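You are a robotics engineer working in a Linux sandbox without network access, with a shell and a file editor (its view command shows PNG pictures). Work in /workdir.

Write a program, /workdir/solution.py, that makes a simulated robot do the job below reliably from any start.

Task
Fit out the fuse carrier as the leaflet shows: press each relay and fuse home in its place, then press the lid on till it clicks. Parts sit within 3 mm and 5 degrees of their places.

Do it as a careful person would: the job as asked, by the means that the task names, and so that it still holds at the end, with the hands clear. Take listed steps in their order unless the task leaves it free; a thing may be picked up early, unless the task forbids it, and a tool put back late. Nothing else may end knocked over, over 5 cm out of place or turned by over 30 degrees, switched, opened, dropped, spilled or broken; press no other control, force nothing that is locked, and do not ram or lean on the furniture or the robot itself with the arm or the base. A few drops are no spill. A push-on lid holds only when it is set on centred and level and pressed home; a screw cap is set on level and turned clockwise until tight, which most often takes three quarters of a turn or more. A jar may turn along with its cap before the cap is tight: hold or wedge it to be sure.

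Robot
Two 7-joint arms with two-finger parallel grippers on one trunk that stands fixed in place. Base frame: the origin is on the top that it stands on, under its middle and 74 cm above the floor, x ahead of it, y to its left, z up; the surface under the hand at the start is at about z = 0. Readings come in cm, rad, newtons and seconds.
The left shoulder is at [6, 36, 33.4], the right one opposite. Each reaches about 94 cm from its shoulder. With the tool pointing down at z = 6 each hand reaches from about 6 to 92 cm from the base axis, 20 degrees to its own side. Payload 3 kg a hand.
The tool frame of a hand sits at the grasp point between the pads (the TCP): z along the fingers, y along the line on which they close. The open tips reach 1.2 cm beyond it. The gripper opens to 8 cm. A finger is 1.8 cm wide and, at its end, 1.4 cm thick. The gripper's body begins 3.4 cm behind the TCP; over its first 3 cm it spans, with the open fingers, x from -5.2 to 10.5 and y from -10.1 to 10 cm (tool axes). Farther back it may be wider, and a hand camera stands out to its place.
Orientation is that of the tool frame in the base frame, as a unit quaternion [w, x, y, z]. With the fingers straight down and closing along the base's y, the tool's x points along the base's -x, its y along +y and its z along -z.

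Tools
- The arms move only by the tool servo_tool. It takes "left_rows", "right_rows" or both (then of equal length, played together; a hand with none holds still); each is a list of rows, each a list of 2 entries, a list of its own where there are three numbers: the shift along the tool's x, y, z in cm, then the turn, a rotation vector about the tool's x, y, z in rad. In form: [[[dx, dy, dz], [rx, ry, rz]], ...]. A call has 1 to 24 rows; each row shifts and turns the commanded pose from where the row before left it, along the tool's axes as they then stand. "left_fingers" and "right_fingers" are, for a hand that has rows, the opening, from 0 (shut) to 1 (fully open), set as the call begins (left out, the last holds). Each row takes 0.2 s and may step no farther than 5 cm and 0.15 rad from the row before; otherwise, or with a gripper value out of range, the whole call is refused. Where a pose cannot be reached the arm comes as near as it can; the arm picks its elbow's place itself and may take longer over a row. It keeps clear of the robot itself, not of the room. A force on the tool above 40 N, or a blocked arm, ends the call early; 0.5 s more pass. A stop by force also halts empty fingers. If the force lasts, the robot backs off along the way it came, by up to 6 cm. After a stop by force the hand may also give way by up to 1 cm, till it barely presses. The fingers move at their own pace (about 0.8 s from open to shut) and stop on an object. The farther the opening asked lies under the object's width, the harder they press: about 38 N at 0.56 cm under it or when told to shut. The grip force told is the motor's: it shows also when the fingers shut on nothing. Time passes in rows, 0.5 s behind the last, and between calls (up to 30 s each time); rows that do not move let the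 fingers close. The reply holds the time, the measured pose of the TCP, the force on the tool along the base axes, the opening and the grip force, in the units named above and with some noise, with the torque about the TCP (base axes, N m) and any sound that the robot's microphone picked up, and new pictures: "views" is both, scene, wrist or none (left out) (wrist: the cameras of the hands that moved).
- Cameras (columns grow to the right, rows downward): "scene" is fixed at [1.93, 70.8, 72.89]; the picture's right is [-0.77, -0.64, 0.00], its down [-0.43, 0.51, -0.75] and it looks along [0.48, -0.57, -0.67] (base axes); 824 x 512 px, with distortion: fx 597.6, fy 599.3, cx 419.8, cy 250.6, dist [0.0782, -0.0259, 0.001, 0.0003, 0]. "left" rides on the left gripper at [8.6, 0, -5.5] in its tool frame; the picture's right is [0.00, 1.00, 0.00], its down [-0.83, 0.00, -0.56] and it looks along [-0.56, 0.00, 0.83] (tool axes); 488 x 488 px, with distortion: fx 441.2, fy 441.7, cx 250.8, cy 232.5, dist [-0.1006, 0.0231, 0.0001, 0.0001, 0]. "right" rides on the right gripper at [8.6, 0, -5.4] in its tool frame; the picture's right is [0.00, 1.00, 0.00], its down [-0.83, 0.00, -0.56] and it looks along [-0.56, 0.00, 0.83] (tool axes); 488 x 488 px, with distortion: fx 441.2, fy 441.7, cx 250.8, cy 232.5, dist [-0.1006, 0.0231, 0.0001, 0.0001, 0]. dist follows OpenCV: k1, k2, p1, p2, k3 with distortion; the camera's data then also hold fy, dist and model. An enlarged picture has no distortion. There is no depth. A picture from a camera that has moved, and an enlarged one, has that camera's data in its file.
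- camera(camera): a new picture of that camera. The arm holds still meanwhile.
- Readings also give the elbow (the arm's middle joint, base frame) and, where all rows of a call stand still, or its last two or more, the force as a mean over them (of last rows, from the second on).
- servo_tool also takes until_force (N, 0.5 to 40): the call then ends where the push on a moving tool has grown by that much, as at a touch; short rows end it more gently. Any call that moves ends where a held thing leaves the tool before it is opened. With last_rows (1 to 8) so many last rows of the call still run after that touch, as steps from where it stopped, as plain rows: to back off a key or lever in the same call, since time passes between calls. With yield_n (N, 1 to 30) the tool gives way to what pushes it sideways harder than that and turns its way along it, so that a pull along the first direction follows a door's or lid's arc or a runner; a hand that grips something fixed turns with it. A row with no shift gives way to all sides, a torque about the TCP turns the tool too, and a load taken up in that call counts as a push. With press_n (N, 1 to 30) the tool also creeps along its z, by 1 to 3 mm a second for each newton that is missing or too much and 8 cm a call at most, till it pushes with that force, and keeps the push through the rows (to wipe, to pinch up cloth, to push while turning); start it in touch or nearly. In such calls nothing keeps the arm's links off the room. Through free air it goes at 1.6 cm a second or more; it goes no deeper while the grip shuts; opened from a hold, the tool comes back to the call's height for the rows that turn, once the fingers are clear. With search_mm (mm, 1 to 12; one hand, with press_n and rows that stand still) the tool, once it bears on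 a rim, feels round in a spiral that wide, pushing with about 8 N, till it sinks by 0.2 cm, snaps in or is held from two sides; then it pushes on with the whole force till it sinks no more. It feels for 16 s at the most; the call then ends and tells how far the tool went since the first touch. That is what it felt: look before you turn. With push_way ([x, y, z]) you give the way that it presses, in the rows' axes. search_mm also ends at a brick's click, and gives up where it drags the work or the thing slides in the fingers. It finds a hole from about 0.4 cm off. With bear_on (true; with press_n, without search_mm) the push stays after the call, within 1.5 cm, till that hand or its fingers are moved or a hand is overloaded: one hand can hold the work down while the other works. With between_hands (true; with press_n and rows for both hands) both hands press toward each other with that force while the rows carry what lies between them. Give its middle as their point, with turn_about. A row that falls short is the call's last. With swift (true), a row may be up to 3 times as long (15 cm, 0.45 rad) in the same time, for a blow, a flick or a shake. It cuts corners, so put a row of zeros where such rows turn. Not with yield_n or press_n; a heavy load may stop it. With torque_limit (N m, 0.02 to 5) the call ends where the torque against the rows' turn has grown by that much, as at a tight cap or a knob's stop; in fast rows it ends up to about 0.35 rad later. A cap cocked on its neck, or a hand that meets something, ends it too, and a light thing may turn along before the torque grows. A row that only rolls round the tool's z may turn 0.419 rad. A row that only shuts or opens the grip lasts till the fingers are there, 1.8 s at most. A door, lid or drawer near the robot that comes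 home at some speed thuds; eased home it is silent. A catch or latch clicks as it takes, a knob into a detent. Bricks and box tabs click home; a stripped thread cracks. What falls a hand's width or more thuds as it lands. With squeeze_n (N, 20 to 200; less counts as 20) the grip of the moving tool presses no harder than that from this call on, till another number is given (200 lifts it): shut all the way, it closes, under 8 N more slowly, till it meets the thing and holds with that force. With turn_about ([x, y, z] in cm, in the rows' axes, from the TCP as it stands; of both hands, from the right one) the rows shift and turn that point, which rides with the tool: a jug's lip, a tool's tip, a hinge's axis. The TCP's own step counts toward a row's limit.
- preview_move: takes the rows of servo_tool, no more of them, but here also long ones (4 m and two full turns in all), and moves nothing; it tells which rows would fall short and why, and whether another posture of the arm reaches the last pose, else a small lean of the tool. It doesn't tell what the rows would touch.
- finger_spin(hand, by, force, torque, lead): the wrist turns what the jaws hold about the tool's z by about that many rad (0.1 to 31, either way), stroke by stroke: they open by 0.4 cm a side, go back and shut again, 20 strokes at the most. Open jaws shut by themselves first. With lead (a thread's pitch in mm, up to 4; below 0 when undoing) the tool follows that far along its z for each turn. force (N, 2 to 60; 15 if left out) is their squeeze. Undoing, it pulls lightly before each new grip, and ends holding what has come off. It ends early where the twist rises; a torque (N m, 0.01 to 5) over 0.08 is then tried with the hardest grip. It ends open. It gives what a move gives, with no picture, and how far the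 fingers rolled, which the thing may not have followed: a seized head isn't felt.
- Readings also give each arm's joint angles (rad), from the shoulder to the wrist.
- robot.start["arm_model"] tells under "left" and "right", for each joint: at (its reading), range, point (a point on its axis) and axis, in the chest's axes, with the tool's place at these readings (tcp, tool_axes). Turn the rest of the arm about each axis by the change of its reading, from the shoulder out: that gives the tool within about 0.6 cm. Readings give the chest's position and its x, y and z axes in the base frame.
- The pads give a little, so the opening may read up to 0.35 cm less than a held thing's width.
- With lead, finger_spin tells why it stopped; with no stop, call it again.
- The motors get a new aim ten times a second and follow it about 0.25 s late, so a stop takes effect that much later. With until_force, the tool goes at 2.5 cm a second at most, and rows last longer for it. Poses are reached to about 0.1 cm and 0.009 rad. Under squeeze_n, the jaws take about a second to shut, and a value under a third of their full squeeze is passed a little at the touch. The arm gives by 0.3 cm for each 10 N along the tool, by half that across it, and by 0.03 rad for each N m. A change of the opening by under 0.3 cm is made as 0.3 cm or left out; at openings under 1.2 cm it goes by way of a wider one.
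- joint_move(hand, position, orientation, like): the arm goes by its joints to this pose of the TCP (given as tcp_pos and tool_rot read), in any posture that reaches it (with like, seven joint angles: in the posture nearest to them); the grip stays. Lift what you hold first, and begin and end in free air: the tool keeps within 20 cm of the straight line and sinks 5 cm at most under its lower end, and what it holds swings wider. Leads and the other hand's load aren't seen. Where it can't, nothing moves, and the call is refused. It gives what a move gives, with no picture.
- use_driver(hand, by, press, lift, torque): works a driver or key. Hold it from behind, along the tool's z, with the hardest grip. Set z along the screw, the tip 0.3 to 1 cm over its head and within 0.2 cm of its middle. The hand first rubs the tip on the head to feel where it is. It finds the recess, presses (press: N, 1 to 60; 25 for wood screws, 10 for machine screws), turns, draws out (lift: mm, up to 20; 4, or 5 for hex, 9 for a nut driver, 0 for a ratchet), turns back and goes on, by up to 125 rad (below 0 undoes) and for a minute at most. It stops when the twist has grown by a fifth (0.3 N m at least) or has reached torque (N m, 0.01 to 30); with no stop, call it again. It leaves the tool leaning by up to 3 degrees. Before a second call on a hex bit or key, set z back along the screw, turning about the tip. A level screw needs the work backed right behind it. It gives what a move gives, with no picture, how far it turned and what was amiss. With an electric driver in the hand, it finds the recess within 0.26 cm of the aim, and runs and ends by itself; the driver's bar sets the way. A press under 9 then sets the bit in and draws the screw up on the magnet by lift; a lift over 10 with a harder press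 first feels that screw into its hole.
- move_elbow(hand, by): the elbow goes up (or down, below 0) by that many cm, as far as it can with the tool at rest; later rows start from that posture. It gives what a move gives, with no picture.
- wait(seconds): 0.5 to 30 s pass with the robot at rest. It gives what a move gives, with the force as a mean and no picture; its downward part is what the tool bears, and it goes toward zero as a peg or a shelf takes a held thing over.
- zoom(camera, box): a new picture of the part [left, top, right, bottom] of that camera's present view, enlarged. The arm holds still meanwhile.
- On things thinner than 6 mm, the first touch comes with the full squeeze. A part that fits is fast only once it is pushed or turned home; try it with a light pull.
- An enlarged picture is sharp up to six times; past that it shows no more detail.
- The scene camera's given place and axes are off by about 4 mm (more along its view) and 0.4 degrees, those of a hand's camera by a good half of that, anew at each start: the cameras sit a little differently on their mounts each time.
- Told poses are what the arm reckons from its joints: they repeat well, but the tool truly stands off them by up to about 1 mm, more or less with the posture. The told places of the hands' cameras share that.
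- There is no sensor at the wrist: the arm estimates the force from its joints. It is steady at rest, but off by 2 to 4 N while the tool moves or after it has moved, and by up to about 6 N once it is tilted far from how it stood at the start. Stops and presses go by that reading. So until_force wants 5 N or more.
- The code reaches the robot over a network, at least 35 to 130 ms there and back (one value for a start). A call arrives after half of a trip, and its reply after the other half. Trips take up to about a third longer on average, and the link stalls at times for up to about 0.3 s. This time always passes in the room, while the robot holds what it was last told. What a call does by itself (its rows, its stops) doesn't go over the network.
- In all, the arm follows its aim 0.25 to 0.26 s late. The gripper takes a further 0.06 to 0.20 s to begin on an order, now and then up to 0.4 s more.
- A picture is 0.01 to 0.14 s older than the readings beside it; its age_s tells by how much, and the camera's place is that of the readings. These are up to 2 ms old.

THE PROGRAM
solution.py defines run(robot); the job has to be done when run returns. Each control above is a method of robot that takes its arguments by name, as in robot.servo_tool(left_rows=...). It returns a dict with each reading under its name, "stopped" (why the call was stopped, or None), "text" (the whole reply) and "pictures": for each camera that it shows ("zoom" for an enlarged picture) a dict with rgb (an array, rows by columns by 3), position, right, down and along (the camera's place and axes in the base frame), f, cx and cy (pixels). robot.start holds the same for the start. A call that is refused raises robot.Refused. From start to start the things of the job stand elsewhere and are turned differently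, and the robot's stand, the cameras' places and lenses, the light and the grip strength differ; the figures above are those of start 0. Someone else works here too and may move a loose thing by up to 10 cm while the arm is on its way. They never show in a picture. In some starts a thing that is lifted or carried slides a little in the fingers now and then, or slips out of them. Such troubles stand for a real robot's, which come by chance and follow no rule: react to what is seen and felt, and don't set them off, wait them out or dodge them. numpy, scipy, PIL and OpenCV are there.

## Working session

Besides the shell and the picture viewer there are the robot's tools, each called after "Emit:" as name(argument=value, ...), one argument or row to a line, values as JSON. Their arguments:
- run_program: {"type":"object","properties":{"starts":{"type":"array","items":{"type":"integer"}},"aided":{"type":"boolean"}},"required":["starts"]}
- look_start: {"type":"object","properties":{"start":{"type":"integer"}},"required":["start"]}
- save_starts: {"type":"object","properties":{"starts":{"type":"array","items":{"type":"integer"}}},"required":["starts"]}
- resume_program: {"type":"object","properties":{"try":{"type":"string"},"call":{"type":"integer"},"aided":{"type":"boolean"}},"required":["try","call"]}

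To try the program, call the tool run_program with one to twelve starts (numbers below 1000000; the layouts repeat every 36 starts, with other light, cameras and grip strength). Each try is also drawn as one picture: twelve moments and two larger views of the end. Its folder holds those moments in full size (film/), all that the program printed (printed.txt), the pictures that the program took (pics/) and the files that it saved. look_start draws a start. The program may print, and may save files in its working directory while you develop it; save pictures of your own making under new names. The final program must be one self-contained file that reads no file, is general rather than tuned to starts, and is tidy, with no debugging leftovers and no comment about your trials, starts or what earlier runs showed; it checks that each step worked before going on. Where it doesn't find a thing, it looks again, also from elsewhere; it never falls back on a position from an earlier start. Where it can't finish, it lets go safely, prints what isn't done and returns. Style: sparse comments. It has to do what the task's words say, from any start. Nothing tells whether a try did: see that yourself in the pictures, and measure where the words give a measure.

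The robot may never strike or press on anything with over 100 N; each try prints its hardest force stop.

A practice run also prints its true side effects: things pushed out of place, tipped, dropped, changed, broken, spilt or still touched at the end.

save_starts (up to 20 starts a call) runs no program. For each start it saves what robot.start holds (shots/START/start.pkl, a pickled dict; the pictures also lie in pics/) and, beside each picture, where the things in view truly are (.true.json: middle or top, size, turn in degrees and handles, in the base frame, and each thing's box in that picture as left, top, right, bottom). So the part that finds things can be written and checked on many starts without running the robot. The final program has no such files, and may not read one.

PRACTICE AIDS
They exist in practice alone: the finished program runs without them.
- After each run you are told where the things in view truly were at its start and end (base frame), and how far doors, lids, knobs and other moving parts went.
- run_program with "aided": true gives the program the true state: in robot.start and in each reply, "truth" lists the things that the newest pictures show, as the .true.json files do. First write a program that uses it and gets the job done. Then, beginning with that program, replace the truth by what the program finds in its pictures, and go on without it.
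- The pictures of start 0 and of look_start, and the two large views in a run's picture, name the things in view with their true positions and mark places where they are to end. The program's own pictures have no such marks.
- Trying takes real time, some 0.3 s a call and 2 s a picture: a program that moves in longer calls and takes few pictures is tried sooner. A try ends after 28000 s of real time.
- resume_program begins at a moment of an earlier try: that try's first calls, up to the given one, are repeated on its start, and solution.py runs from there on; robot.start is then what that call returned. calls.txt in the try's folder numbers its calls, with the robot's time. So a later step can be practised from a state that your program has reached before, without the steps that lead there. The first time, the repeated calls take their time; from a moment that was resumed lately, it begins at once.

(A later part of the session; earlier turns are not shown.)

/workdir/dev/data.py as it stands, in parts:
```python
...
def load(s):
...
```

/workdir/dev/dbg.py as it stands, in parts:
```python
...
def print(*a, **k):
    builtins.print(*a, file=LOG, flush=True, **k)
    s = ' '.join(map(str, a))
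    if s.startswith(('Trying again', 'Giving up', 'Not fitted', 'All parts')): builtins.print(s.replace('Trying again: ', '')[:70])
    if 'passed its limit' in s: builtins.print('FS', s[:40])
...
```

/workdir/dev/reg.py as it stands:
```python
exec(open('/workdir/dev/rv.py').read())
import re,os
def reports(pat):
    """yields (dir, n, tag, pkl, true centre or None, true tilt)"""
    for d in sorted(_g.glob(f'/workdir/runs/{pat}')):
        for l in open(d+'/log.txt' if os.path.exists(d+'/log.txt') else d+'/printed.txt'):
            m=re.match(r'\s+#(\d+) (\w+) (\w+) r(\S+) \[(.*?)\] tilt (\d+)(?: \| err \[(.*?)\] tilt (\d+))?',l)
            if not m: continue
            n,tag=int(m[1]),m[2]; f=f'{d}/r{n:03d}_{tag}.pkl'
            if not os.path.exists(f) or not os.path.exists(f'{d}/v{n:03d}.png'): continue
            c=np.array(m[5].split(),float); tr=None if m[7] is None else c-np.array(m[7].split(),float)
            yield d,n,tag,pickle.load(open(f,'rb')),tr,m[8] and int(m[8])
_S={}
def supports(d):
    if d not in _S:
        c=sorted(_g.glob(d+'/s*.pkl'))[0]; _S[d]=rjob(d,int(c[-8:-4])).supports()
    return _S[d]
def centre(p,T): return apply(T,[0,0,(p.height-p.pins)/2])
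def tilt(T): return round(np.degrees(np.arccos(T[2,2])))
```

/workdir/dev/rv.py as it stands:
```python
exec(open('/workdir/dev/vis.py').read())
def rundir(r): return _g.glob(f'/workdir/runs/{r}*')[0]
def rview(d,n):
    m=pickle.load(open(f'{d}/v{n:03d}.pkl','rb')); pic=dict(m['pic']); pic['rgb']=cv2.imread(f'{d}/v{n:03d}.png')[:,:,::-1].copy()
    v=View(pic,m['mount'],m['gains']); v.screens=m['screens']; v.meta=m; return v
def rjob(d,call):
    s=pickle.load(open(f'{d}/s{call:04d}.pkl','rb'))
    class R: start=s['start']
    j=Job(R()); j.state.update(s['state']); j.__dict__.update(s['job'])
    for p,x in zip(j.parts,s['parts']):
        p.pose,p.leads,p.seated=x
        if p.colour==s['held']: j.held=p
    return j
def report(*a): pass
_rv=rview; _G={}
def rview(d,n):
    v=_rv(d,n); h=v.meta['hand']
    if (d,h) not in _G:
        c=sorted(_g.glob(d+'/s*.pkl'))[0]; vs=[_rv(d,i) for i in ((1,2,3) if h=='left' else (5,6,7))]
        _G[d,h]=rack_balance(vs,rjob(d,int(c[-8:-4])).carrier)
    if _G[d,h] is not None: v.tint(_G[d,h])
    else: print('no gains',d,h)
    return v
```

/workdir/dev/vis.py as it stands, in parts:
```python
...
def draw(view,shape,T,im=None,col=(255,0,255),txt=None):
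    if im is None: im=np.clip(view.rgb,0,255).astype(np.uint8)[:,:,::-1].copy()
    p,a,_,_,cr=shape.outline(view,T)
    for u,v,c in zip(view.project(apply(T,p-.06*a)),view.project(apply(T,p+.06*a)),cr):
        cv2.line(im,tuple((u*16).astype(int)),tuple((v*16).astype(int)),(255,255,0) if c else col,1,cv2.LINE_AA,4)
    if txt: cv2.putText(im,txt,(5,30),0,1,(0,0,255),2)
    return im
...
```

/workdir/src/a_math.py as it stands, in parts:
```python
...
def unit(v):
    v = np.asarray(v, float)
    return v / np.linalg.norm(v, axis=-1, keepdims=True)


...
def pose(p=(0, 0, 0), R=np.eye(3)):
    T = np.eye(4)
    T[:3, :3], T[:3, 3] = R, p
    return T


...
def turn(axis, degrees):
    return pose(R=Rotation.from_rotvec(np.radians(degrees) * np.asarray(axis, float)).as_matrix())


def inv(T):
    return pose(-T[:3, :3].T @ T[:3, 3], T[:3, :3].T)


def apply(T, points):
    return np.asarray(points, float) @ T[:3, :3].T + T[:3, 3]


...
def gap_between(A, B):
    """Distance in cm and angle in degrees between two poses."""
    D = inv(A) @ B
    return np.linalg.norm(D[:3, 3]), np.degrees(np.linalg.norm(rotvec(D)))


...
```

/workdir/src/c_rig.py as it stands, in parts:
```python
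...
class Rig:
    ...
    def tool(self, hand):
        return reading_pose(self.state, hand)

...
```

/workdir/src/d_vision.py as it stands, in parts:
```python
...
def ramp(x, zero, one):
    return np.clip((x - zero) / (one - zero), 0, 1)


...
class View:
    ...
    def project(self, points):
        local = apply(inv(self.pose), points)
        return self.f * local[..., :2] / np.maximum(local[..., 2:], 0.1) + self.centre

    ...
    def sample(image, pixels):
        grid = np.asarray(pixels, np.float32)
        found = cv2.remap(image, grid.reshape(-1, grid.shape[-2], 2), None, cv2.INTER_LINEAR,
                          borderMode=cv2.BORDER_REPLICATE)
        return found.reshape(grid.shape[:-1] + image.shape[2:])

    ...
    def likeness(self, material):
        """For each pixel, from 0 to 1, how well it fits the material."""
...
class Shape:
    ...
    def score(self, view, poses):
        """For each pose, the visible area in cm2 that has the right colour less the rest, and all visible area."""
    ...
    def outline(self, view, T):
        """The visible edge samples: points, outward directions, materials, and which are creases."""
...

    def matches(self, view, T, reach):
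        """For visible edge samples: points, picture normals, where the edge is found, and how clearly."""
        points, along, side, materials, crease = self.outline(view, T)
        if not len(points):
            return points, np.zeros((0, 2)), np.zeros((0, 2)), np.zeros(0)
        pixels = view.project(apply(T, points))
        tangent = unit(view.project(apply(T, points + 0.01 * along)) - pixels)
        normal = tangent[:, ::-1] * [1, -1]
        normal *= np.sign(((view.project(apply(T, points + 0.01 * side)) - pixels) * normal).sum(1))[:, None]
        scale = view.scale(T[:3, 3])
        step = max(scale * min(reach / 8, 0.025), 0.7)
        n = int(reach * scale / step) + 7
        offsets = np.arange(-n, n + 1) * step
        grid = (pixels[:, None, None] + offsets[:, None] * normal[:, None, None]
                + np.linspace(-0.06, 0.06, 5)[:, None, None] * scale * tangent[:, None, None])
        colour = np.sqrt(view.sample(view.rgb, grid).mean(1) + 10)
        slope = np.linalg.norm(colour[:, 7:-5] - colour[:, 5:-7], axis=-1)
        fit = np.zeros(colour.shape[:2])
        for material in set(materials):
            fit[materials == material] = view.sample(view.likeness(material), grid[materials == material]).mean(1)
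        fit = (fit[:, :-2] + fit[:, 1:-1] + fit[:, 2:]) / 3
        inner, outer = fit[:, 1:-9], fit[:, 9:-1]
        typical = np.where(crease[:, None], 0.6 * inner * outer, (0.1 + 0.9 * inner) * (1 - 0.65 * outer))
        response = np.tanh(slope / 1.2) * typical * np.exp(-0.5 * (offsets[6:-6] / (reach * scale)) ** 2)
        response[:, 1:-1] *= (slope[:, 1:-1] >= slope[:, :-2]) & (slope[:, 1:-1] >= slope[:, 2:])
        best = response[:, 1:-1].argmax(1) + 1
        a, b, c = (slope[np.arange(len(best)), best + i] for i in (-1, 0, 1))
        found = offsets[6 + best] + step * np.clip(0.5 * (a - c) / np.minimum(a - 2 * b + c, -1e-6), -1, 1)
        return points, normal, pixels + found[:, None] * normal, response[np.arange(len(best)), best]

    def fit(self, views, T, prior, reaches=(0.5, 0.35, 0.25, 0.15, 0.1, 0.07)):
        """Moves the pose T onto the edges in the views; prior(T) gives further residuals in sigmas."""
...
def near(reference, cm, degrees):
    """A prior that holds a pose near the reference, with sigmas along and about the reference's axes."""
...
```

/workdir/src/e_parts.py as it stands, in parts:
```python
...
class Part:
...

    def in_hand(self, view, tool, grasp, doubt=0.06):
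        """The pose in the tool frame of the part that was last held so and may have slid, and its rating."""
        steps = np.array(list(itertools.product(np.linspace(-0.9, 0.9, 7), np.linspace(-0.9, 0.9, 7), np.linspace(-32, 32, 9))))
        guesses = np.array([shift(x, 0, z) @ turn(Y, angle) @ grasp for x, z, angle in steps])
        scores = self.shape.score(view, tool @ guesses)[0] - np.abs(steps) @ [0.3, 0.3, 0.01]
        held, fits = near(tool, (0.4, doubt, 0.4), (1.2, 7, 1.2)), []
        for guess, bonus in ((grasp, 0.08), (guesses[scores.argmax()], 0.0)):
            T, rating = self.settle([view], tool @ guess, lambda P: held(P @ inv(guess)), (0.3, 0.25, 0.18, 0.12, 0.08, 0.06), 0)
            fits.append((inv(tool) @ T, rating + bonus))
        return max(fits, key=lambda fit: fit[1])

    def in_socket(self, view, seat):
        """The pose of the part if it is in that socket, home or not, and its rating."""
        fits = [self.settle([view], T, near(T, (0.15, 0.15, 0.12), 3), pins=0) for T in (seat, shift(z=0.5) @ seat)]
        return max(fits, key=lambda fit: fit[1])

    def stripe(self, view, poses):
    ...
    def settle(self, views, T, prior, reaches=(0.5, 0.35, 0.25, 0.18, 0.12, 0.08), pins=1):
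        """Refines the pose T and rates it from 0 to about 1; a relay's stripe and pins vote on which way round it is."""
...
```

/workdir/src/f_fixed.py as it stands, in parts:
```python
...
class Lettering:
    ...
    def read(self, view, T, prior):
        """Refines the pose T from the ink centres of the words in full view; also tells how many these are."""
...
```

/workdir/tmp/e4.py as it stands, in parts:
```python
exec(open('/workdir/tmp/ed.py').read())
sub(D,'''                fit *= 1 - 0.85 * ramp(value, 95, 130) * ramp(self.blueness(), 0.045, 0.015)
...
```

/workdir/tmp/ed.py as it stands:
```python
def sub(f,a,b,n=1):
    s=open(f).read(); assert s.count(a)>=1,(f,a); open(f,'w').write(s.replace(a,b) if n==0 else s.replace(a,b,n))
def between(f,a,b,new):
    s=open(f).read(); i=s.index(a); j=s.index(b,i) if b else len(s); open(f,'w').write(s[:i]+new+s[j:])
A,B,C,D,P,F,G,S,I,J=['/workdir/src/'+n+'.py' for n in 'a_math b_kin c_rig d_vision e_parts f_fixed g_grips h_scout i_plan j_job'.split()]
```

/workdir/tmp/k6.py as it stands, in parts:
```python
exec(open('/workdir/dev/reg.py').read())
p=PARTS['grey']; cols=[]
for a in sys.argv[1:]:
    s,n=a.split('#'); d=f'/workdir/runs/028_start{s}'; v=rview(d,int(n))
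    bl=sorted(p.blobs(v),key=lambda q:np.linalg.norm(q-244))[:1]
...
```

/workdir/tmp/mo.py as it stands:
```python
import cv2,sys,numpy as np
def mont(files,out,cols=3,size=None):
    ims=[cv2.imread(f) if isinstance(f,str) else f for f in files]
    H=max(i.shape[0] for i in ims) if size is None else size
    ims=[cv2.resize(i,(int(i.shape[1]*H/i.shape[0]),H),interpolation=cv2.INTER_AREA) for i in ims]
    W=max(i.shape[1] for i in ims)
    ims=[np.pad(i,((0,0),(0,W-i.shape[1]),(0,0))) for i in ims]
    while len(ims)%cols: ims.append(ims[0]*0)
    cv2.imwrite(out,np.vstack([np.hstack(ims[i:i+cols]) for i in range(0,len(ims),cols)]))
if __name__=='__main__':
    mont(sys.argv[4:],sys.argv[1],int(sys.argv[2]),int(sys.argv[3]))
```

View /workdir/tmp/m.png

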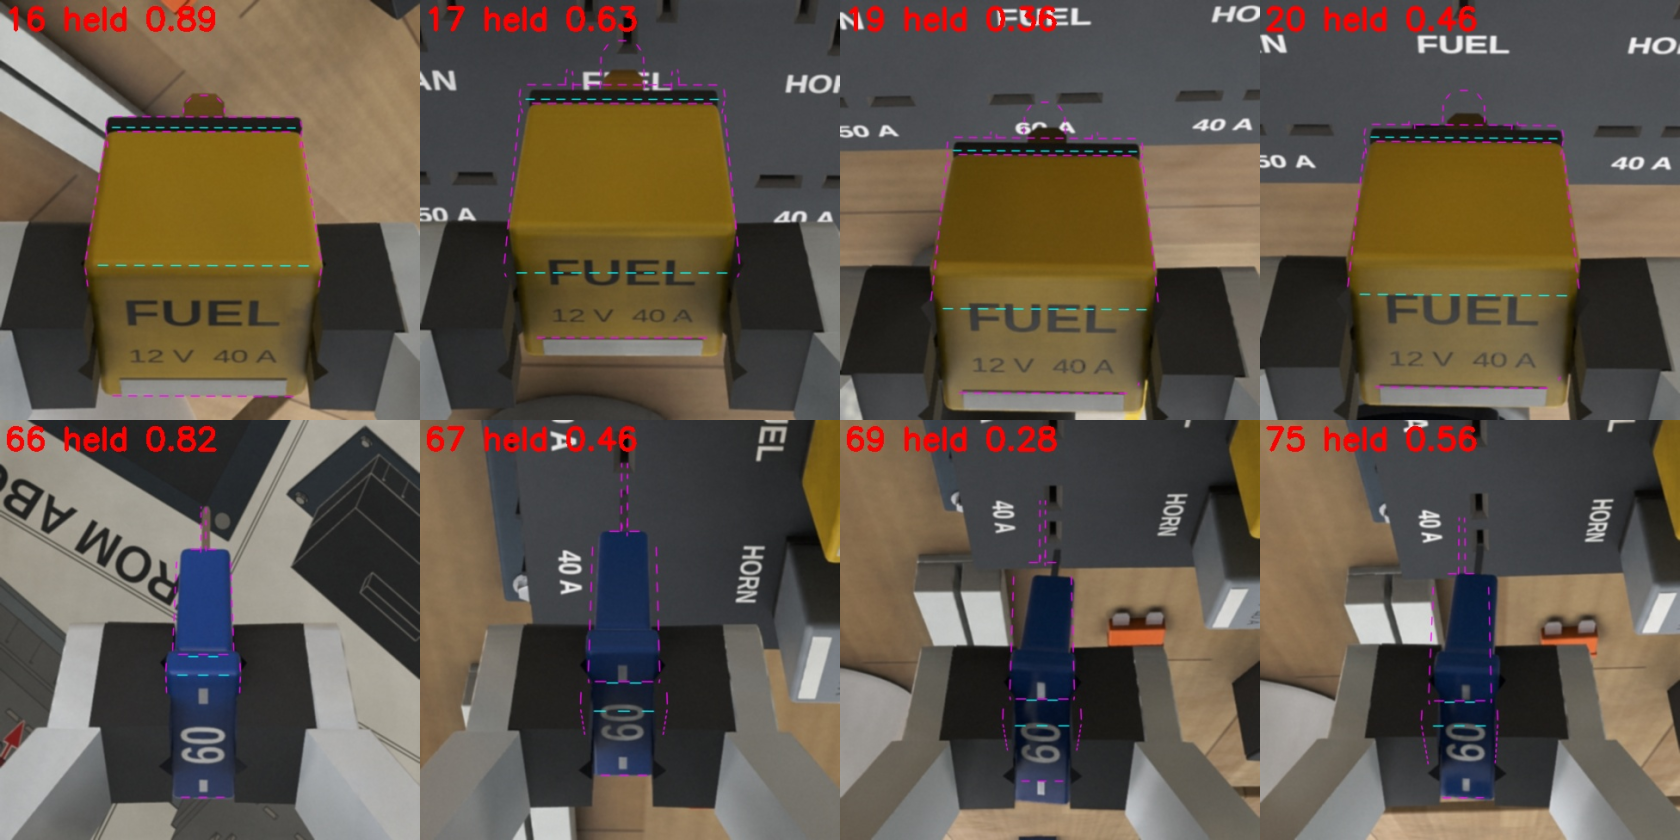

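```bash
cd /workdir && cat > tmp/k7.py <<'X'
exec(open('/workdir/dev/reg.py').read())
part=int(sys.argv[1]); out=[]; t0=time.time()
for i,(d,n,tag,r,tr,tt) in enumerate(x for x in reports('028_*') if x[2] in('held','offer') and x[4] is not None):
    if i%2!=part: continue
    p=PARTS[r['colour']]; v=rview(d,n)
    if tag=='held': tool=v.meta['tool']; g,ra=p.in_hand(v,tool,r['grasp'])
    else:
        k=max(m for m in range(n) if os.path.exists(f'{d}/r{m:03d}_held.pkl')); tool=pickle.load(open(f'{d}/v{k:03d}.pkl','rb'))['tool']; g,ra=p.in_hand(v,tool,r['grasp'],0.2)
    T=tool@g; P=tool@r['grasp']
    out.append(dict(d=d.split('start')[1],n=n,tag=tag,c=r['colour'],old=r['rating'],ra=ra,e=centre(p,T)-tr,te=tilt(T)-tt,oe=centre(p,r['T'])-tr,ote=tilt(r['T'])-tt,pe=centre(p,P)-tr,pte=tilt(P)-tt,tt=tt,T=T,R=tool[:3,:3]))
pickle.dump(out,open(f'/workdir/tmp/k7_{part}.pkl','wb')); print(len(out),round((time.time()-t0)/len(out),2),'s each')
X
cat > tmp/k8.py <<'X'
import pickle,numpy as np,sys
np.set_printoptions(precision=2,suppress=True)
o=sorted(sum((pickle.load(open(f'/workdir/tmp/k7_{i}.pkl','rb')) for i in(0,1)),[]),key=lambda r:(r['d'],r['n']))
N=np.linalg.norm
bad=lambda e,t:N(e)>.42 or abs(t)>5
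print('old bad',sum(bad(r['oe'],r['ote']) and r['old']>.35 for r in o),'new bad',sum(bad(r['e'],r['te']) and r['ra']>.35 for r in o),'rejected',sum(r['ra']<=.35 for r in o),'of',len(o))
g=[r for r in o if not bad(r['e'],r['te']) and r['ra']>.35]; print('rms',np.sqrt(np.mean([N(r['e'])**2 for r in g])).round(3),np.sqrt(np.mean([r['te']**2 for r in g])).round(2))
for r in o:
    if (bad(r['e'],r['te']) and r['ra']>.35) or (len(sys.argv)>1 and bad(r['pe'],r['pte'])):
        print(f"{r['d']}#{r['n']} {r['tag']} {r['c']} tilt {r['tt']} r {r['old']:.2f}>{r['ra']:.2f} prior err {r['pe']} {r['pte']} new err {r['e']} {r['te']}")
X
cat > tmp/k7.sh <<'X'
cd /workdir; python tmp/k7.py 0 & python tmp/k7.py 1; wait; python tmp/k8.py $1
X
export OMP_NUM_THREADS=1; sh tmp/k7.sh all
```

```text
191 0.16 s each
192 0.16 s each
old bad 14 new bad 15 rejected 34 of 383
rms 0.127 1.22
14#105 held orange tilt 87 r 0.94>0.94 prior err [ 0.23 -0.38 -0.05] 3 new err [ 0.06 -0.12 -0.05] 1
27#17 held yellow tilt 1 r 0.63>0.63 prior err [-0.04  0.1   0.49] -1 new err [0.52 0.12 0.17] 18
27#19 held yellow tilt 23 r 0.36>0.37 prior err [ 0.66  0.03 -0.14] -22 new err [ 0.23  0.03 -0.16] -17
27#20 held yellow tilt 16 r 0.46>0.46 prior err [ 0.19  0.11 -0.19] -16 new err [ 0.07  0.1  -0.27] -14
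27#67 held blue tilt 0 r 0.46>0.46 prior err [0.08 0.07 0.21] 0 new err [0.06 1.32 0.77] 16
27#69 held blue tilt 26 r 0.28>0.27 prior err [-0.1   1.7   0.13] -25 new err [-0.09  1.78  0.14] -25
27#70 held blue tilt 25 r 0.37>0.37 prior err [-0.05  1.69  0.21] -25 new err [-0.05  1.77  0.22] -24
27#72 held blue tilt 18 r 0.43>0.42 prior err [-0.02  1.56  0.16] -17 new err [-0.07  1.43  0.07] -15
27#73 held blue tilt 15 r 0.41>0.40 prior err [-0.04  1.43  0.19] -15 new err [-0.06  1.4   0.17] -15
27#75 held blue tilt 23 r 0.56>0.55 prior err [-0.08  1.6   0.33] -22 new err [-0.07  1.42  0.29] -19
27#76 held blue tilt 19 r 0.55>0.55 prior err [-0.1   1.38  0.42] -19 new err [-0.08  1.35  0.42] -19
34#11 held yellow tilt 89 r 0.55>0.64 prior err [ 0.02  0.03 -0.02] 2 new err [ 0.08  0.15 -0.36] -11
34#12 held yellow tilt 92 r 0.78>0.83 prior err [ 0.15  0.11 -0.38] -13 new err [ 0.21  0.36 -0.41] -10
34#195 held grey tilt 4 r 0.66>0.48 prior err [0.65 0.47 1.1 ] 0 new err [0.31 0.22 0.19] 5
5#39 offer green tilt 10 r 0.45>0.45 prior err [-0.07  0.28  0.03] 0 new err [ 0.42 -0.08 -0.47] 5
5#40 offer green tilt 10 r 0.61>0.61 prior err [ 0.44 -0.06 -0.47] 5 new err [ 0.34  0.01 -0.38] 3
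6#25 offer green tilt 16 r 0.48>0.49 prior err [0.05 0.11 0.12] -1 new err [-0.15  0.17  0.17] -15
6#52 held blue tilt 87 r 0.71>0.72 prior err [-0.47 -0.01  0.09] 3 new err [-0.07 -0.07  0.09] 2
9#59 held red tilt 12 r 0.65>0.65 prior err [0.05 0.12 0.25] 3 new err [-0.01 -0.04  0.06] -6
```

```bash
cd /workdir && cp src/e_parts.py tmp/e_parts.bak && cp src/d_vision.py tmp/d_vision.bak && cp tmp/k7_0.pkl tmp/k7old_0.pkl && cp tmp/k7_1.pkl tmp/k7old_1.pkl && cat > tmp/e5.py <<'X'
exec(open('/workdir/tmp/ed.py').read())
sub(D,"    def matches(self, view, T, reach):",'''    def sweep(self, view, T, shifts):
        """For each shift of the pose T, how well its outline parts the right colours from the rest."""
        points, _, side, materials, crease = self.outline(view, T)
        total = np.zeros(len(shifts))
        for material in set(materials[~crease]):
            some = (materials == material) & ~crease
            for inset in (0.05, 0.13, -0.05, -0.13):
                pixels = view.project(apply(T, points[some] - inset * side[some]) + shifts[:, None])
                total += np.sign(inset) * view.sample(view.likeness(material), pixels).sum(1)
        return total / (2 * (~crease).sum() + 20)

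    def matches(self, view, T, reach):''')
between(P,"    def in_hand(self","    def in_socket(",'''    def in_hand(self, view, tool, grasp, doubt=0.06):
        """The pose in the tool frame of the part that was last held so and may have slid, and its rating."""
        shifts = np.array([(x, 0, z) for x in np.linspace(-1.2, 1.2, 25) for z in np.linspace(-1.2, 1.2, 25)])
        guesses = []
        for angle in (0, -8, 8, -16, 16, -24, 24, -32, 32):
            turned = turn(Y, angle) @ grasp
            scores = self.shape.sweep(view, tool @ turned, shifts @ tool[:3, :3].T) - 0.03 * np.linalg.norm(shifts, axis=1)
            guesses.append((scores.max() + (angle == 0), pose(shifts[scores.argmax()]) @ turned))
        held, fits = near(tool, (0.4, doubt, 0.4), (1.2, 7, 1.2)), []
        for guess in [grasp] + [guess for _, guess in sorted(guesses, key=lambda g: -g[0])[:5]]:
            T, rating = self.settle([view], tool @ guess, lambda P: held(P @ inv(guess)), (0.25, 0.2, 0.15, 0.1, 0.08, 0.06), 0)
            cm, degrees = gap_between(grasp @ pose(self.middle), inv(tool) @ T @ pose(self.middle))
            fits.append((inv(tool) @ T, rating + 0.08 * np.exp(-cm / 0.5 - degrees / 10)))
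        return max(fits, key=lambda fit: fit[1])

''')
X
python tmp/e5.py; export OMP_NUM_THREADS=1; sh tmp/k7.sh all
```

```text
191 0.23 s each
192 0.24 s each
old bad 14 new bad 24 rejected 38 of 383
rms 0.124 1.36
10#70 held red tilt 15 r 0.86>0.87 prior err [ 0.08 -0.06 -0.04] 0 new err [ 0.39  0.32 -0.35] 5
14#97 held red tilt 13 r 0.75>0.75 prior err [-0.08  0.01  0.09] 1 new err [ 0.32 -0.12 -0.28] 8
14#105 held orange tilt 87 r 0.94>0.90 prior err [ 0.23 -0.38 -0.05] 3 new err [ 0.06 -0.12 -0.05] 1
27#17 held yellow tilt 1 r 0.63>0.87 prior err [-0.04  0.1   0.49] -1 new err [ 0.06  0.1  -0.  ] -1
27#19 held yellow tilt 23 r 0.36>0.49 prior err [ 0.66  0.03 -0.14] -22 new err [-0.01  0.01 -0.06] 2
27#20 held yellow tilt 16 r 0.46>0.50 prior err [ 0.19  0.11 -0.19] -16 new err [-0.02  0.08 -0.16] -2
27#39 held green tilt 90 r 0.74>0.77 prior err [ 0.05  0.05 -0.1 ] 0 new err [ 0.4   0.09 -0.34] 14
27#40 held green tilt 30 r 0.50>0.54 prior err [-0.06 -0.11 -0.11] 0 new err [-0.46 -0.78  0.23] 26
27#69 held blue tilt 26 r 0.28>0.38 prior err [-0.1   1.7   0.13] -25 new err [-0.09 -0.11 -0.27] -3
27#70 held blue tilt 25 r 0.37>0.59 prior err [-0.05  1.69  0.21] -25 new err [-0.05  0.11 -0.05] 0
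27#72 held blue tilt 18 r 0.43>0.69 prior err [-0.02  1.56  0.16] -17 new err [ 0.02 -0.81 -0.35] 14
27#73 held blue tilt 15 r 0.41>0.60 prior err [-0.04  1.43  0.19] -15 new err [ 0.02 -0.57 -0.29] 18
27#75 held blue tilt 23 r 0.56>0.51 prior err [-0.08  1.6   0.33] -22 new err [-0.05  1.47  0.15] -7
27#76 held blue tilt 19 r 0.55>0.54 prior err [-0.1   1.38  0.42] -19 new err [-0.08  1.35  0.42] -19
27#125 held red tilt 49 r 0.80>0.81 prior err [-0.04  0.09 -0.  ] 1 new err [ 0.43  0.34 -0.24] 3
30#79 held red tilt 13 r 0.80>0.83 prior err [ 0.05  0.03 -0.06] 2 new err [ 0.63 -0.49 -0.83] 2
30#80 held red tilt 1 r 0.78>0.82 prior err [-0.07 -0.   -0.2 ] -1 new err [-0.04  0.78 -0.61] 15
34#11 held yellow tilt 89 r 0.55>0.77 prior err [ 0.02  0.03 -0.02] 2 new err [ 0.11  0.24 -0.43] -13
34#12 held yellow tilt 92 r 0.78>0.79 prior err [ 0.15  0.11 -0.38] -13 new err [ 0.21  0.36 -0.41] -10
34#195 held grey tilt 4 r 0.66>0.64 prior err [0.65 0.47 1.1 ] 0 new err [-0.03 -0.03 -0.1 ] 0
34#231 offer red tilt 14 r 0.91>0.92 prior err [-0.05 -0.08  0.04] 2 new err [-0.01  0.21  0.19] 8
34#232 held red tilt 14 r 0.83>0.86 prior err [-0.14  0.01  0.13] 1 new err [ 0.46 -0.21 -0.39] 7
34#233 held red tilt 2 r 0.78>0.79 prior err [ 0.02 -0.07 -0.09] -2 new err [ 0.02  0.43 -0.38] 14
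4#103 held blue tilt 2 r 0.77>0.78 prior err [-0.03  0.03 -0.12] -2 new err [-0.   -0.88 -0.66] 14
4#117 held red tilt 15 r 0.84>0.82 prior err [ 0.03 -0.14 -0.12] 1 new err [ 0.64  0.1  -0.53] 7
5#39 offer green tilt 10 r 0.45>0.53 prior err [-0.07  0.28  0.03] 0 new err [ 1.06 -0.53 -1.53] 31
5#40 offer green tilt 10 r 0.61>0.57 prior err [ 0.44 -0.06 -0.47] 5 new err [ 0.34  0.01 -0.37] 3
6#25 offer green tilt 16 r 0.48>0.50 prior err [0.05 0.11 0.12] -1 new err [-0.15  0.16  0.17] -15
6#52 held blue tilt 87 r 0.71>0.67 prior err [-0.47 -0.01  0.09] 3 new err [ 0.01 -0.07  0.03] 1
8#72 held red tilt 1 r 0.63>0.78 prior err [-0.02 -0.05  0.2 ] -1 new err [-0.03  0.51 -0.45] 15
9#66 held red tilt 13 r 0.83>0.83 prior err [-0.13 -0.02  0.07] 2 new err [ 0.38  0.16 -0.37] 8
9#79 held orange tilt 87 r 1.07>1.11 prior err [-0.08  0.13 -0.01] 3 new err [-0.09  0.13 -0.18] -7
```

```bash
cd /workdir && cat > tmp/k9.py <<'X'
exec(open('/workdir/dev/reg.py').read())
for pat in ('028_*','025_*','023_*','024*','026*','027*'):
  prev=None
  for d,n,tag,r,tr,tt in reports(pat):
    if tag!='held' or tr is None:
        if tag in('again','offer','seated','examine'): prev=None
        continue
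    m=pickle.load(open(f'{d}/v{n:03d}.pkl','rb')); tool=m['tool']; loc=apply(inv(tool),tr); p=PARTS[r['colour']]
    if prev and prev[0]==(d,m['hand'],r['colour']):
        dl=loc-prev[1]; te=tt-tilt(tool@r['grasp'])-prev[2]
        if np.linalg.norm(dl)>.27: print(d.split('/')[-1],n,r['colour'],'tool-frame slide',dl,'gravity in tool then/now',-prev[3][2,:3],-tool[2,:3],'dtilt',te)
    prev=((d,m['hand'],r['colour']),loc,tt-tilt(r['T']),tool)
X
python tmp/k9.py; python tmp/mo.py tmp/m.png 4 488 runs/028_start27/v0{66,67}.png runs/028_start30/v080.png runs/028_start8/v072.png
```

```text
028_start2 24 green tool-frame slide [ 0.23  0.14 -0.  ] gravity in tool then/now [0.26 0.   0.97] [ 1.   -0.01 -0.  ] dtilt 4
028_start27 17 yellow tool-frame slide [0.11 0.12 0.67] gravity in tool then/now [ 0.   -0.5   0.86] [-0.03  0.    1.  ] dtilt 1
028_start27 67 blue tool-frame slide [-0.07 -0.    0.32] gravity in tool then/now [0.   0.26 0.97] [0.02 0.   1.  ] dtilt 1
028_start27 69 blue tool-frame slide [-0.28  0.18 -0.15] gravity in tool then/now [0.02 0.   1.  ] [ 0.31 -0.01  0.95] dtilt 41
028_start27 115 blue tool-frame slide [-0.03  0.06  0.33] gravity in tool then/now [ 0.01 -0.77  0.64] [ 0.02 -0.    1.  ] dtilt 2
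028_start8 72 red tool-frame slide [0.05 0.01 0.3 ] gravity in tool then/now [-0.01 -0.25  0.97] [ 0.02 -0.01  1.  ] dtilt 2
028_start8 79 orange tool-frame slide [ 0.34 -0.08  0.2 ] gravity in tool then/now [0.28 0.   0.96] [1.   0.   0.01] dtilt 5
028_start9 59 red tool-frame slide [0.25 0.01 0.2 ] gravity in tool then/now [ 0.26 -0.    0.97] [ 1.   -0.01  0.03] dtilt -1
028_start9 84 orange tool-frame slide [ 0.3  -0.06 -0.05] gravity in tool then/now [ 0.26 -0.    0.97] [1.   0.   0.03] dtilt 0
025_start1 105 orange tool-frame slide [-0.09  0.02  0.27] gravity in tool then/now [-0.   -0.27  0.96] [ 0.01 -0.01  1.  ] dtilt 2
025_start9 63 blue tool-frame slide [ 0.33 -0.13  0.24] gravity in tool then/now [0.27 0.   0.96] [ 1.   -0.    0.03] dtilt -2
023_start3 152 orange tool-frame slide [0.08 0.01 0.26] gravity in tool then/now [0.27 0.   0.96] [1.   0.   0.01] dtilt -4
023_start9 58 grey tool-frame slide [ 0.16 -0.    0.27] gravity in tool then/now [0.   0.27 0.96] [ 0.05 -0.    1.  ] dtilt 3
```

View /workdir/tmp/m.png

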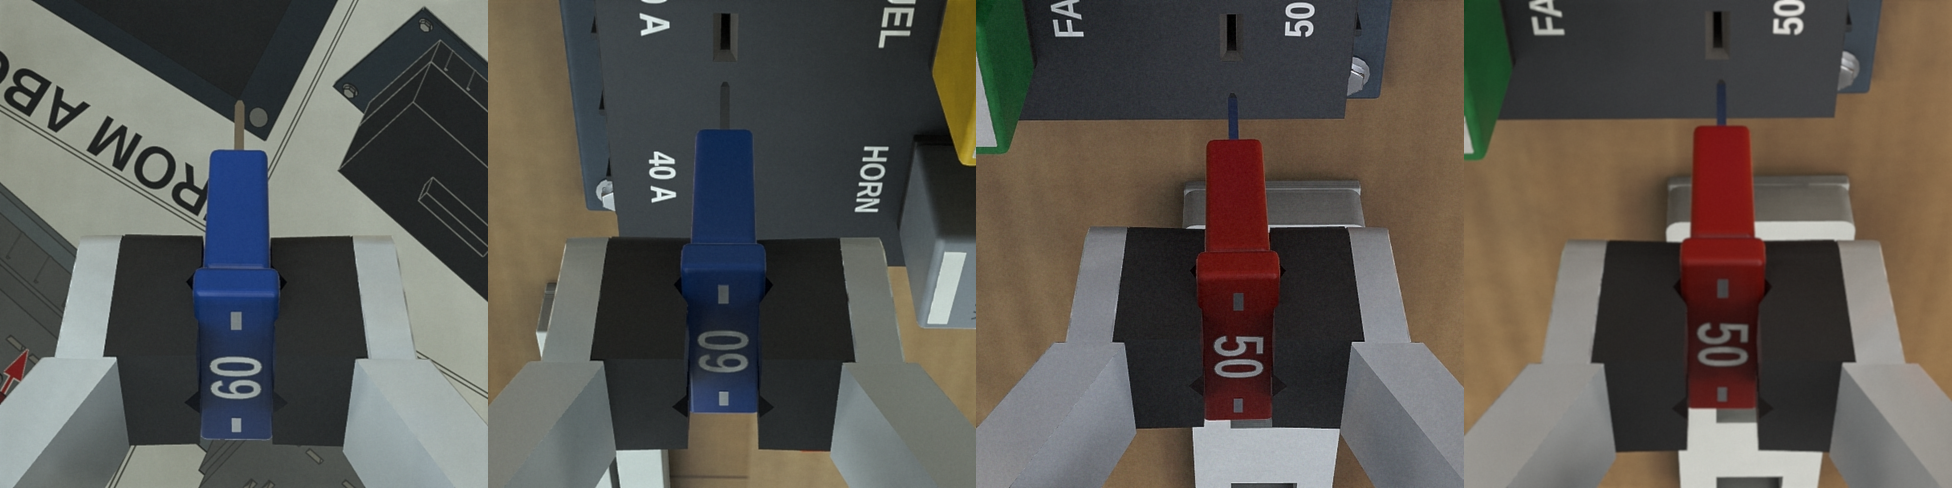

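```bash
cd /workdir && cat > tmp/e6.py <<'X'
exec(open('/workdir/tmp/ed.py').read())
between(P,"    def in_hand(self","    def in_socket(",'''    def in_hand(self, view, tool, grasp, doubt=0.06):
        """The pose in the tool frame of the part that was last held so, and its rating; it slides more readily than it turns."""
        shifts = np.array([(x, 0, z) for x in np.linspace(-1.2, 1.2, 25) for z in np.linspace(-1.2, 1.2, 25)])
        guesses = [grasp]
        for angle in (0, -14, 14, -28, 28):
            turned = turn(Y, angle) @ grasp
            scores = self.shape.sweep(view, tool @ turned, shifts @ tool[:3, :3].T) - 0.03 * np.linalg.norm(shifts, axis=1)
            guesses.append(pose(shifts[scores.argmax()]) @ turned)
        held, fits = near(tool, (0.4, doubt, 0.4), (1.2, 4, 1.2)), []
        for guess in guesses:
            T, rating = self.settle([view], tool @ guess, lambda P: held(P @ inv(guess)), (0.25, 0.2, 0.15, 0.1, 0.08, 0.06), 0)
            cm, degrees = gap_between(grasp @ pose(self.middle), inv(tool) @ T @ pose(self.middle))
            fits.append((inv(tool) @ T, rating + 0.08 * np.exp(-cm / 0.4) - 0.18 * ramp(degrees, 4, 12)))
        return max(fits, key=lambda fit: fit[1])

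''')
X
python tmp/e6.py; sed -i "s/^    p=PARTS\[r\['colour'\]\]; v=rview(d,n)$/    p=PARTS[r['colour']]; v=rview(d,n)\n    if os.environ.get('PERT'):\n        rng=np.random.default_rng(i); a=rng.uniform(-.8,1.6); r['grasp']=shift(*(-rng.uniform(.25,.7)*np.array([np.sin(a),0,np.cos(a)])))@r['grasp']/" tmp/k7.py; export OMP_NUM_THREADS=1; sh tmp/k7.sh | grep -v '^27#\(19\|20\|69\|7[0-6]\) '; PERT=1 sh tmp/k7.sh | grep -v '^27#\(19\|20\|69\|7[0-6]\) '
```

```text
191 0.2 s each
192 0.2 s each
old bad 14 new bad 10 rejected 39 of 383
rms 0.125 1.24
34#11 held yellow tilt 89 r 0.55>0.62 prior err [ 0.02  0.03 -0.02] 2 new err [ 0.11  0.23 -0.42] -12
34#12 held yellow tilt 92 r 0.78>0.79 prior err [ 0.15  0.11 -0.38] -13 new err [ 0.21  0.37 -0.46] -12
5#39 offer green tilt 10 r 0.45>0.41 prior err [-0.07  0.28  0.03] 0 new err [ 0.3  -0.   -0.42] 0
5#40 offer green tilt 10 r 0.61>0.57 prior err [ 0.44 -0.06 -0.47] 5 new err [ 0.34  0.01 -0.37] 3
191 0.19 s each
192 0.2 s each
old bad 14 new bad 28 rejected 43 of 383
rms 0.146 1.22
10#15 held yellow tilt 0 r 0.93>0.81 prior err [-0.52 -0.03  0.03] 0 new err [-0.48 -0.03 -0.54] 1
10#70 held red tilt 15 r 0.86>0.76 prior err [0.09 0.1  0.28] 0 new err [ 0.29  0.17 -0.39] 0
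14#70 held grey tilt 15 r 1.02>0.82 prior err [ 0.28 -0.32  0.33] 0 new err [ 0.38 -0.13 -0.54] 0
14#71 held grey tilt 1 r 0.75>0.64 prior err [ 0.04 -0.06  0.41] -1 new err [-0.35 -0.06 -0.53] -1
14#108 held orange tilt 16 r 0.95>0.82 prior err [0.02 0.32 0.56] -1 new err [ 0.32  0.16 -0.48] 0
2#27 held green tilt 19 r 1.01>0.85 prior err [-0.38 -0.32  0.03] 0 new err [-0.14 -0.24 -0.38] 1
2#86 offer grey tilt 16 r 0.90>0.78 prior err [-0.05  0.41 -0.48] -1 new err [-0.13  0.18 -0.36] 0
2#129 held orange tilt 50 r 0.79>0.70 prior err [ 0.47 -0.15  0.17] 1 new err [ 0.46  0.49 -0.37] 1
27#114 held blue tilt 49 r 0.71>0.65 prior err [ 0.34 -0.33  0.34] 1 new err [ 0.26  0.28 -0.19] 1
27#115 held blue tilt 1 r 0.66>0.73 prior err [0.02 0.03 0.79] -1 new err [ 0.01  0.43 -0.29] 0
30#62 held blue tilt 14 r 0.82>0.63 prior err [0.42 0.4  0.34] 1 new err [ 0.54  0.27 -0.34] 1
34#11 held yellow tilt 89 r 0.55>0.59 prior err [0.21 0.59 0.27] 2 new err [ 0.11  0.23 -0.41] -12
34#12 held yellow tilt 92 r 0.78>0.77 prior err [ 0.01 -0.34 -0.18] -13 new err [ 0.21  0.37 -0.45] -12
34#221 held blue tilt 49 r 0.73>0.64 prior err [ 0.39  0.28 -0.02] 3 new err [ 0.7   0.05 -0.36] 2
4#91 offer grey tilt 15 r 0.85>0.64 prior err [ 0.17 -0.15  0.35] 0 new err [ 0.19 -0.08 -0.63] 1
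4#110 held red tilt 87 r 0.77>0.67 prior err [-0.24  0.12  0.13] 3 new err [-0.2   0.1  -0.18] 6
5#38 offer green tilt 10 r 0.58>0.45 prior err [0.2 0.1 0.6] 5 new err [0.2  0.13 0.56] 6
5#39 offer green tilt 10 r 0.45>0.42 prior err [0.17 0.12 0.59] 0 new err [ 0.35 -0.03 -0.47] 0
5#66 held blue tilt 15 r 0.76>0.65 prior err [-0.05  0.13  0.52] 1 new err [ 0.37  0.05 -0.61] 1
6#25 offer green tilt 16 r 0.48>0.40 prior err [ 0.33 -0.09  0.17] -1 new err [-0.12  0.24  0.43] -1
6#60 held blue tilt 2 r 0.58>0.49 prior err [ 0.   -0.29  0.42] -2 new err [ 0.02 -0.48 -0.69] -1
9#35 held grey tilt 15 r 0.85>0.65 prior err [-0.37 -0.48 -0.03] 0 new err [-0.09 -0.34 -0.53] 0
```

```bash
cd /workdir && cat > tmp/e7.py <<'X'
exec(open('/workdir/tmp/ed.py').read())
sub(P,"        guesses = [grasp]\n","        guesses, ray = [grasp], unit((apply(grasp, self.middle) - apply(inv(tool), view.eye)) * [1, 0, 1])\n")
sub(P,"            guesses.append(pose(shifts[scores.argmax()]) @ turned)\n","            guesses += [pose(shifts[scores.argmax()] + depth * ray) @ turned for depth in ((0,) if angle else (0, -0.35, 0.35, -0.7, 0.7))]\n")
X
python tmp/e7.py; export OMP_NUM_THREADS=1; sh tmp/k7.sh | grep -v '^27#\(19\|20\|69\|7[0-6]\) '; PERT=1 sh tmp/k7.sh | grep -v '^27#\(19\|20\|69\|7[0-6]\) '
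```

```text
192 0.29 s each
191 0.29 s each
old bad 14 new bad 12 rejected 37 of 383
rms 0.125 1.26
14#95 held red tilt 13 r 0.63>0.65 prior err [ 0.02 -0.08  0.04] 2 new err [-0.15 -0.41  0.52] 0
34#11 held yellow tilt 89 r 0.55>0.62 prior err [ 0.02  0.03 -0.02] 2 new err [ 0.11  0.23 -0.42] -12
34#12 held yellow tilt 92 r 0.78>0.80 prior err [ 0.15  0.11 -0.38] -13 new err [ 0.21  0.36 -0.44] -11
5#39 offer green tilt 10 r 0.45>0.46 prior err [-0.07  0.28  0.03] 0 new err [ 0.72 -0.19 -0.87] 0
5#40 offer green tilt 10 r 0.61>0.57 prior err [ 0.44 -0.06 -0.47] 5 new err [ 0.34  0.01 -0.37] 3
8#72 held red tilt 1 r 0.63>0.75 prior err [-0.02 -0.05  0.2 ] -1 new err [-0.04  0.71 -0.53] 1
191 0.31 s each
192 0.31 s each
old bad 14 new bad 26 rejected 39 of 383
rms 0.135 1.24
10#15 held yellow tilt 0 r 0.93>0.81 prior err [-0.52 -0.03  0.03] 0 new err [-0.48 -0.03 -0.54] 1
14#70 held grey tilt 15 r 1.02>0.82 prior err [ 0.28 -0.32  0.33] 0 new err [ 0.38 -0.13 -0.54] 0
14#71 held grey tilt 1 r 0.75>0.64 prior err [ 0.04 -0.06  0.41] -1 new err [-0.35 -0.06 -0.53] -1
14#95 held red tilt 13 r 0.63>0.63 prior err [0.08 0.04 0.26] 2 new err [-0.13 -0.36  0.45] 0
2#86 offer grey tilt 16 r 0.90>0.79 prior err [-0.05  0.41 -0.48] -1 new err [-0.12  0.18 -0.37] 0
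2#129 held orange tilt 50 r 0.79>0.70 prior err [ 0.47 -0.15  0.17] 1 new err [ 0.46  0.49 -0.37] 1
27#125 held red tilt 49 r 0.80>0.77 prior err [ 0.09 -0.43  0.43] 1 new err [ 0.56  0.39 -0.27] 1
30#62 held blue tilt 14 r 0.82>0.63 prior err [0.42 0.4  0.34] 1 new err [ 0.54  0.27 -0.34] 1
30#79 held red tilt 13 r 0.80>0.77 prior err [ 0.12 -0.24  0.35] 2 new err [ 0.48 -0.44 -0.47] 2
30#80 held red tilt 1 r 0.78>0.79 prior err [-0.07  0.31 -0.15] -1 new err [-0.05  0.32 -0.31] -1
34#11 held yellow tilt 89 r 0.55>0.59 prior err [0.21 0.59 0.27] 2 new err [ 0.11  0.23 -0.41] -12
34#12 held yellow tilt 92 r 0.78>0.77 prior err [ 0.01 -0.34 -0.18] -13 new err [ 0.21  0.37 -0.45] -12
34#221 held blue tilt 49 r 0.73>0.67 prior err [ 0.39  0.28 -0.02] 3 new err [ 0.64  0.02 -0.32] 2
34#232 held red tilt 14 r 0.83>0.79 prior err [ 0.19 -0.23  0.24] 1 new err [ 0.49 -0.23 -0.39] 1
34#233 held red tilt 2 r 0.78>0.73 prior err [ 0.02 -0.14  0.38] -2 new err [ 0.02  0.63 -0.47] 1
5#39 offer green tilt 10 r 0.45>0.44 prior err [0.17 0.12 0.59] 0 new err [ 0.61 -0.14 -0.77] -1
6#60 held blue tilt 2 r 0.58>0.51 prior err [ 0.   -0.29  0.42] -2 new err [ 0.03 -0.62 -0.84] 0
8#72 held red tilt 1 r 0.63>0.72 prior err [-0.02  0.2   0.33] -1 new err [-0.03  0.63 -0.48] 1
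9#64 held red tilt 13 r 0.62>0.61 prior err [-0.15  0.01  0.46] 2 new err [-0.31  0.29  0.31] 1
```

```bash
cd /workdir && cat > tmp/k10.py <<'X'
exec(open('/workdir/dev/reg.py').read())
rows=[]
for a in sys.argv[1:]:
    s,n=a.split('#'); n=int(n); d=f'/workdir/runs/028_start{s}'; v=rview(d,n); r=pickle.load(open(f'{d}/r{n:03d}_held.pkl','rb')); p=PARTS[r['colour']]
    tool=v.meta['tool']; g=inv(tool)@r['T']; ray=unit((apply(g,p.middle)-apply(inv(tool),v.eye))*[1,0,1]); held=near(tool,(0.4,0.06,0.4),(1.2,4,1.2)); ims=[]
    for dep in (-.7,0,.7):
        guess=pose(dep*ray)@g; T,ra=p.settle([v],tool@guess,lambda P:held(P@inv(guess)),(0.25,0.2,0.15,0.1,0.08,0.06),0)
        sc,ar=p.shape.score(v,T[None]); sw=p.shape.sweep(v,T,np.zeros((1,3)))[0]
        im=draw(v,p.shape,T,txt=f'{a} {dep}>{(inv(tool)@T-g)[:3,3]@ray:.2f} r{ra:.2f}'); cv2.putText(im,f'sc {sc[0]:.1f}/{ar[0]:.1f} sw {sw:.2f}',(5,60),0,.8,(0,0,255),2); ims.append(im)
    rows.append(np.hstack(ims))
cv2.imwrite('/workdir/tmp/m.png',np.vstack(rows))
X
python tmp/k10.py 10#15 8#72 34#233
```

```text
(no output)
```

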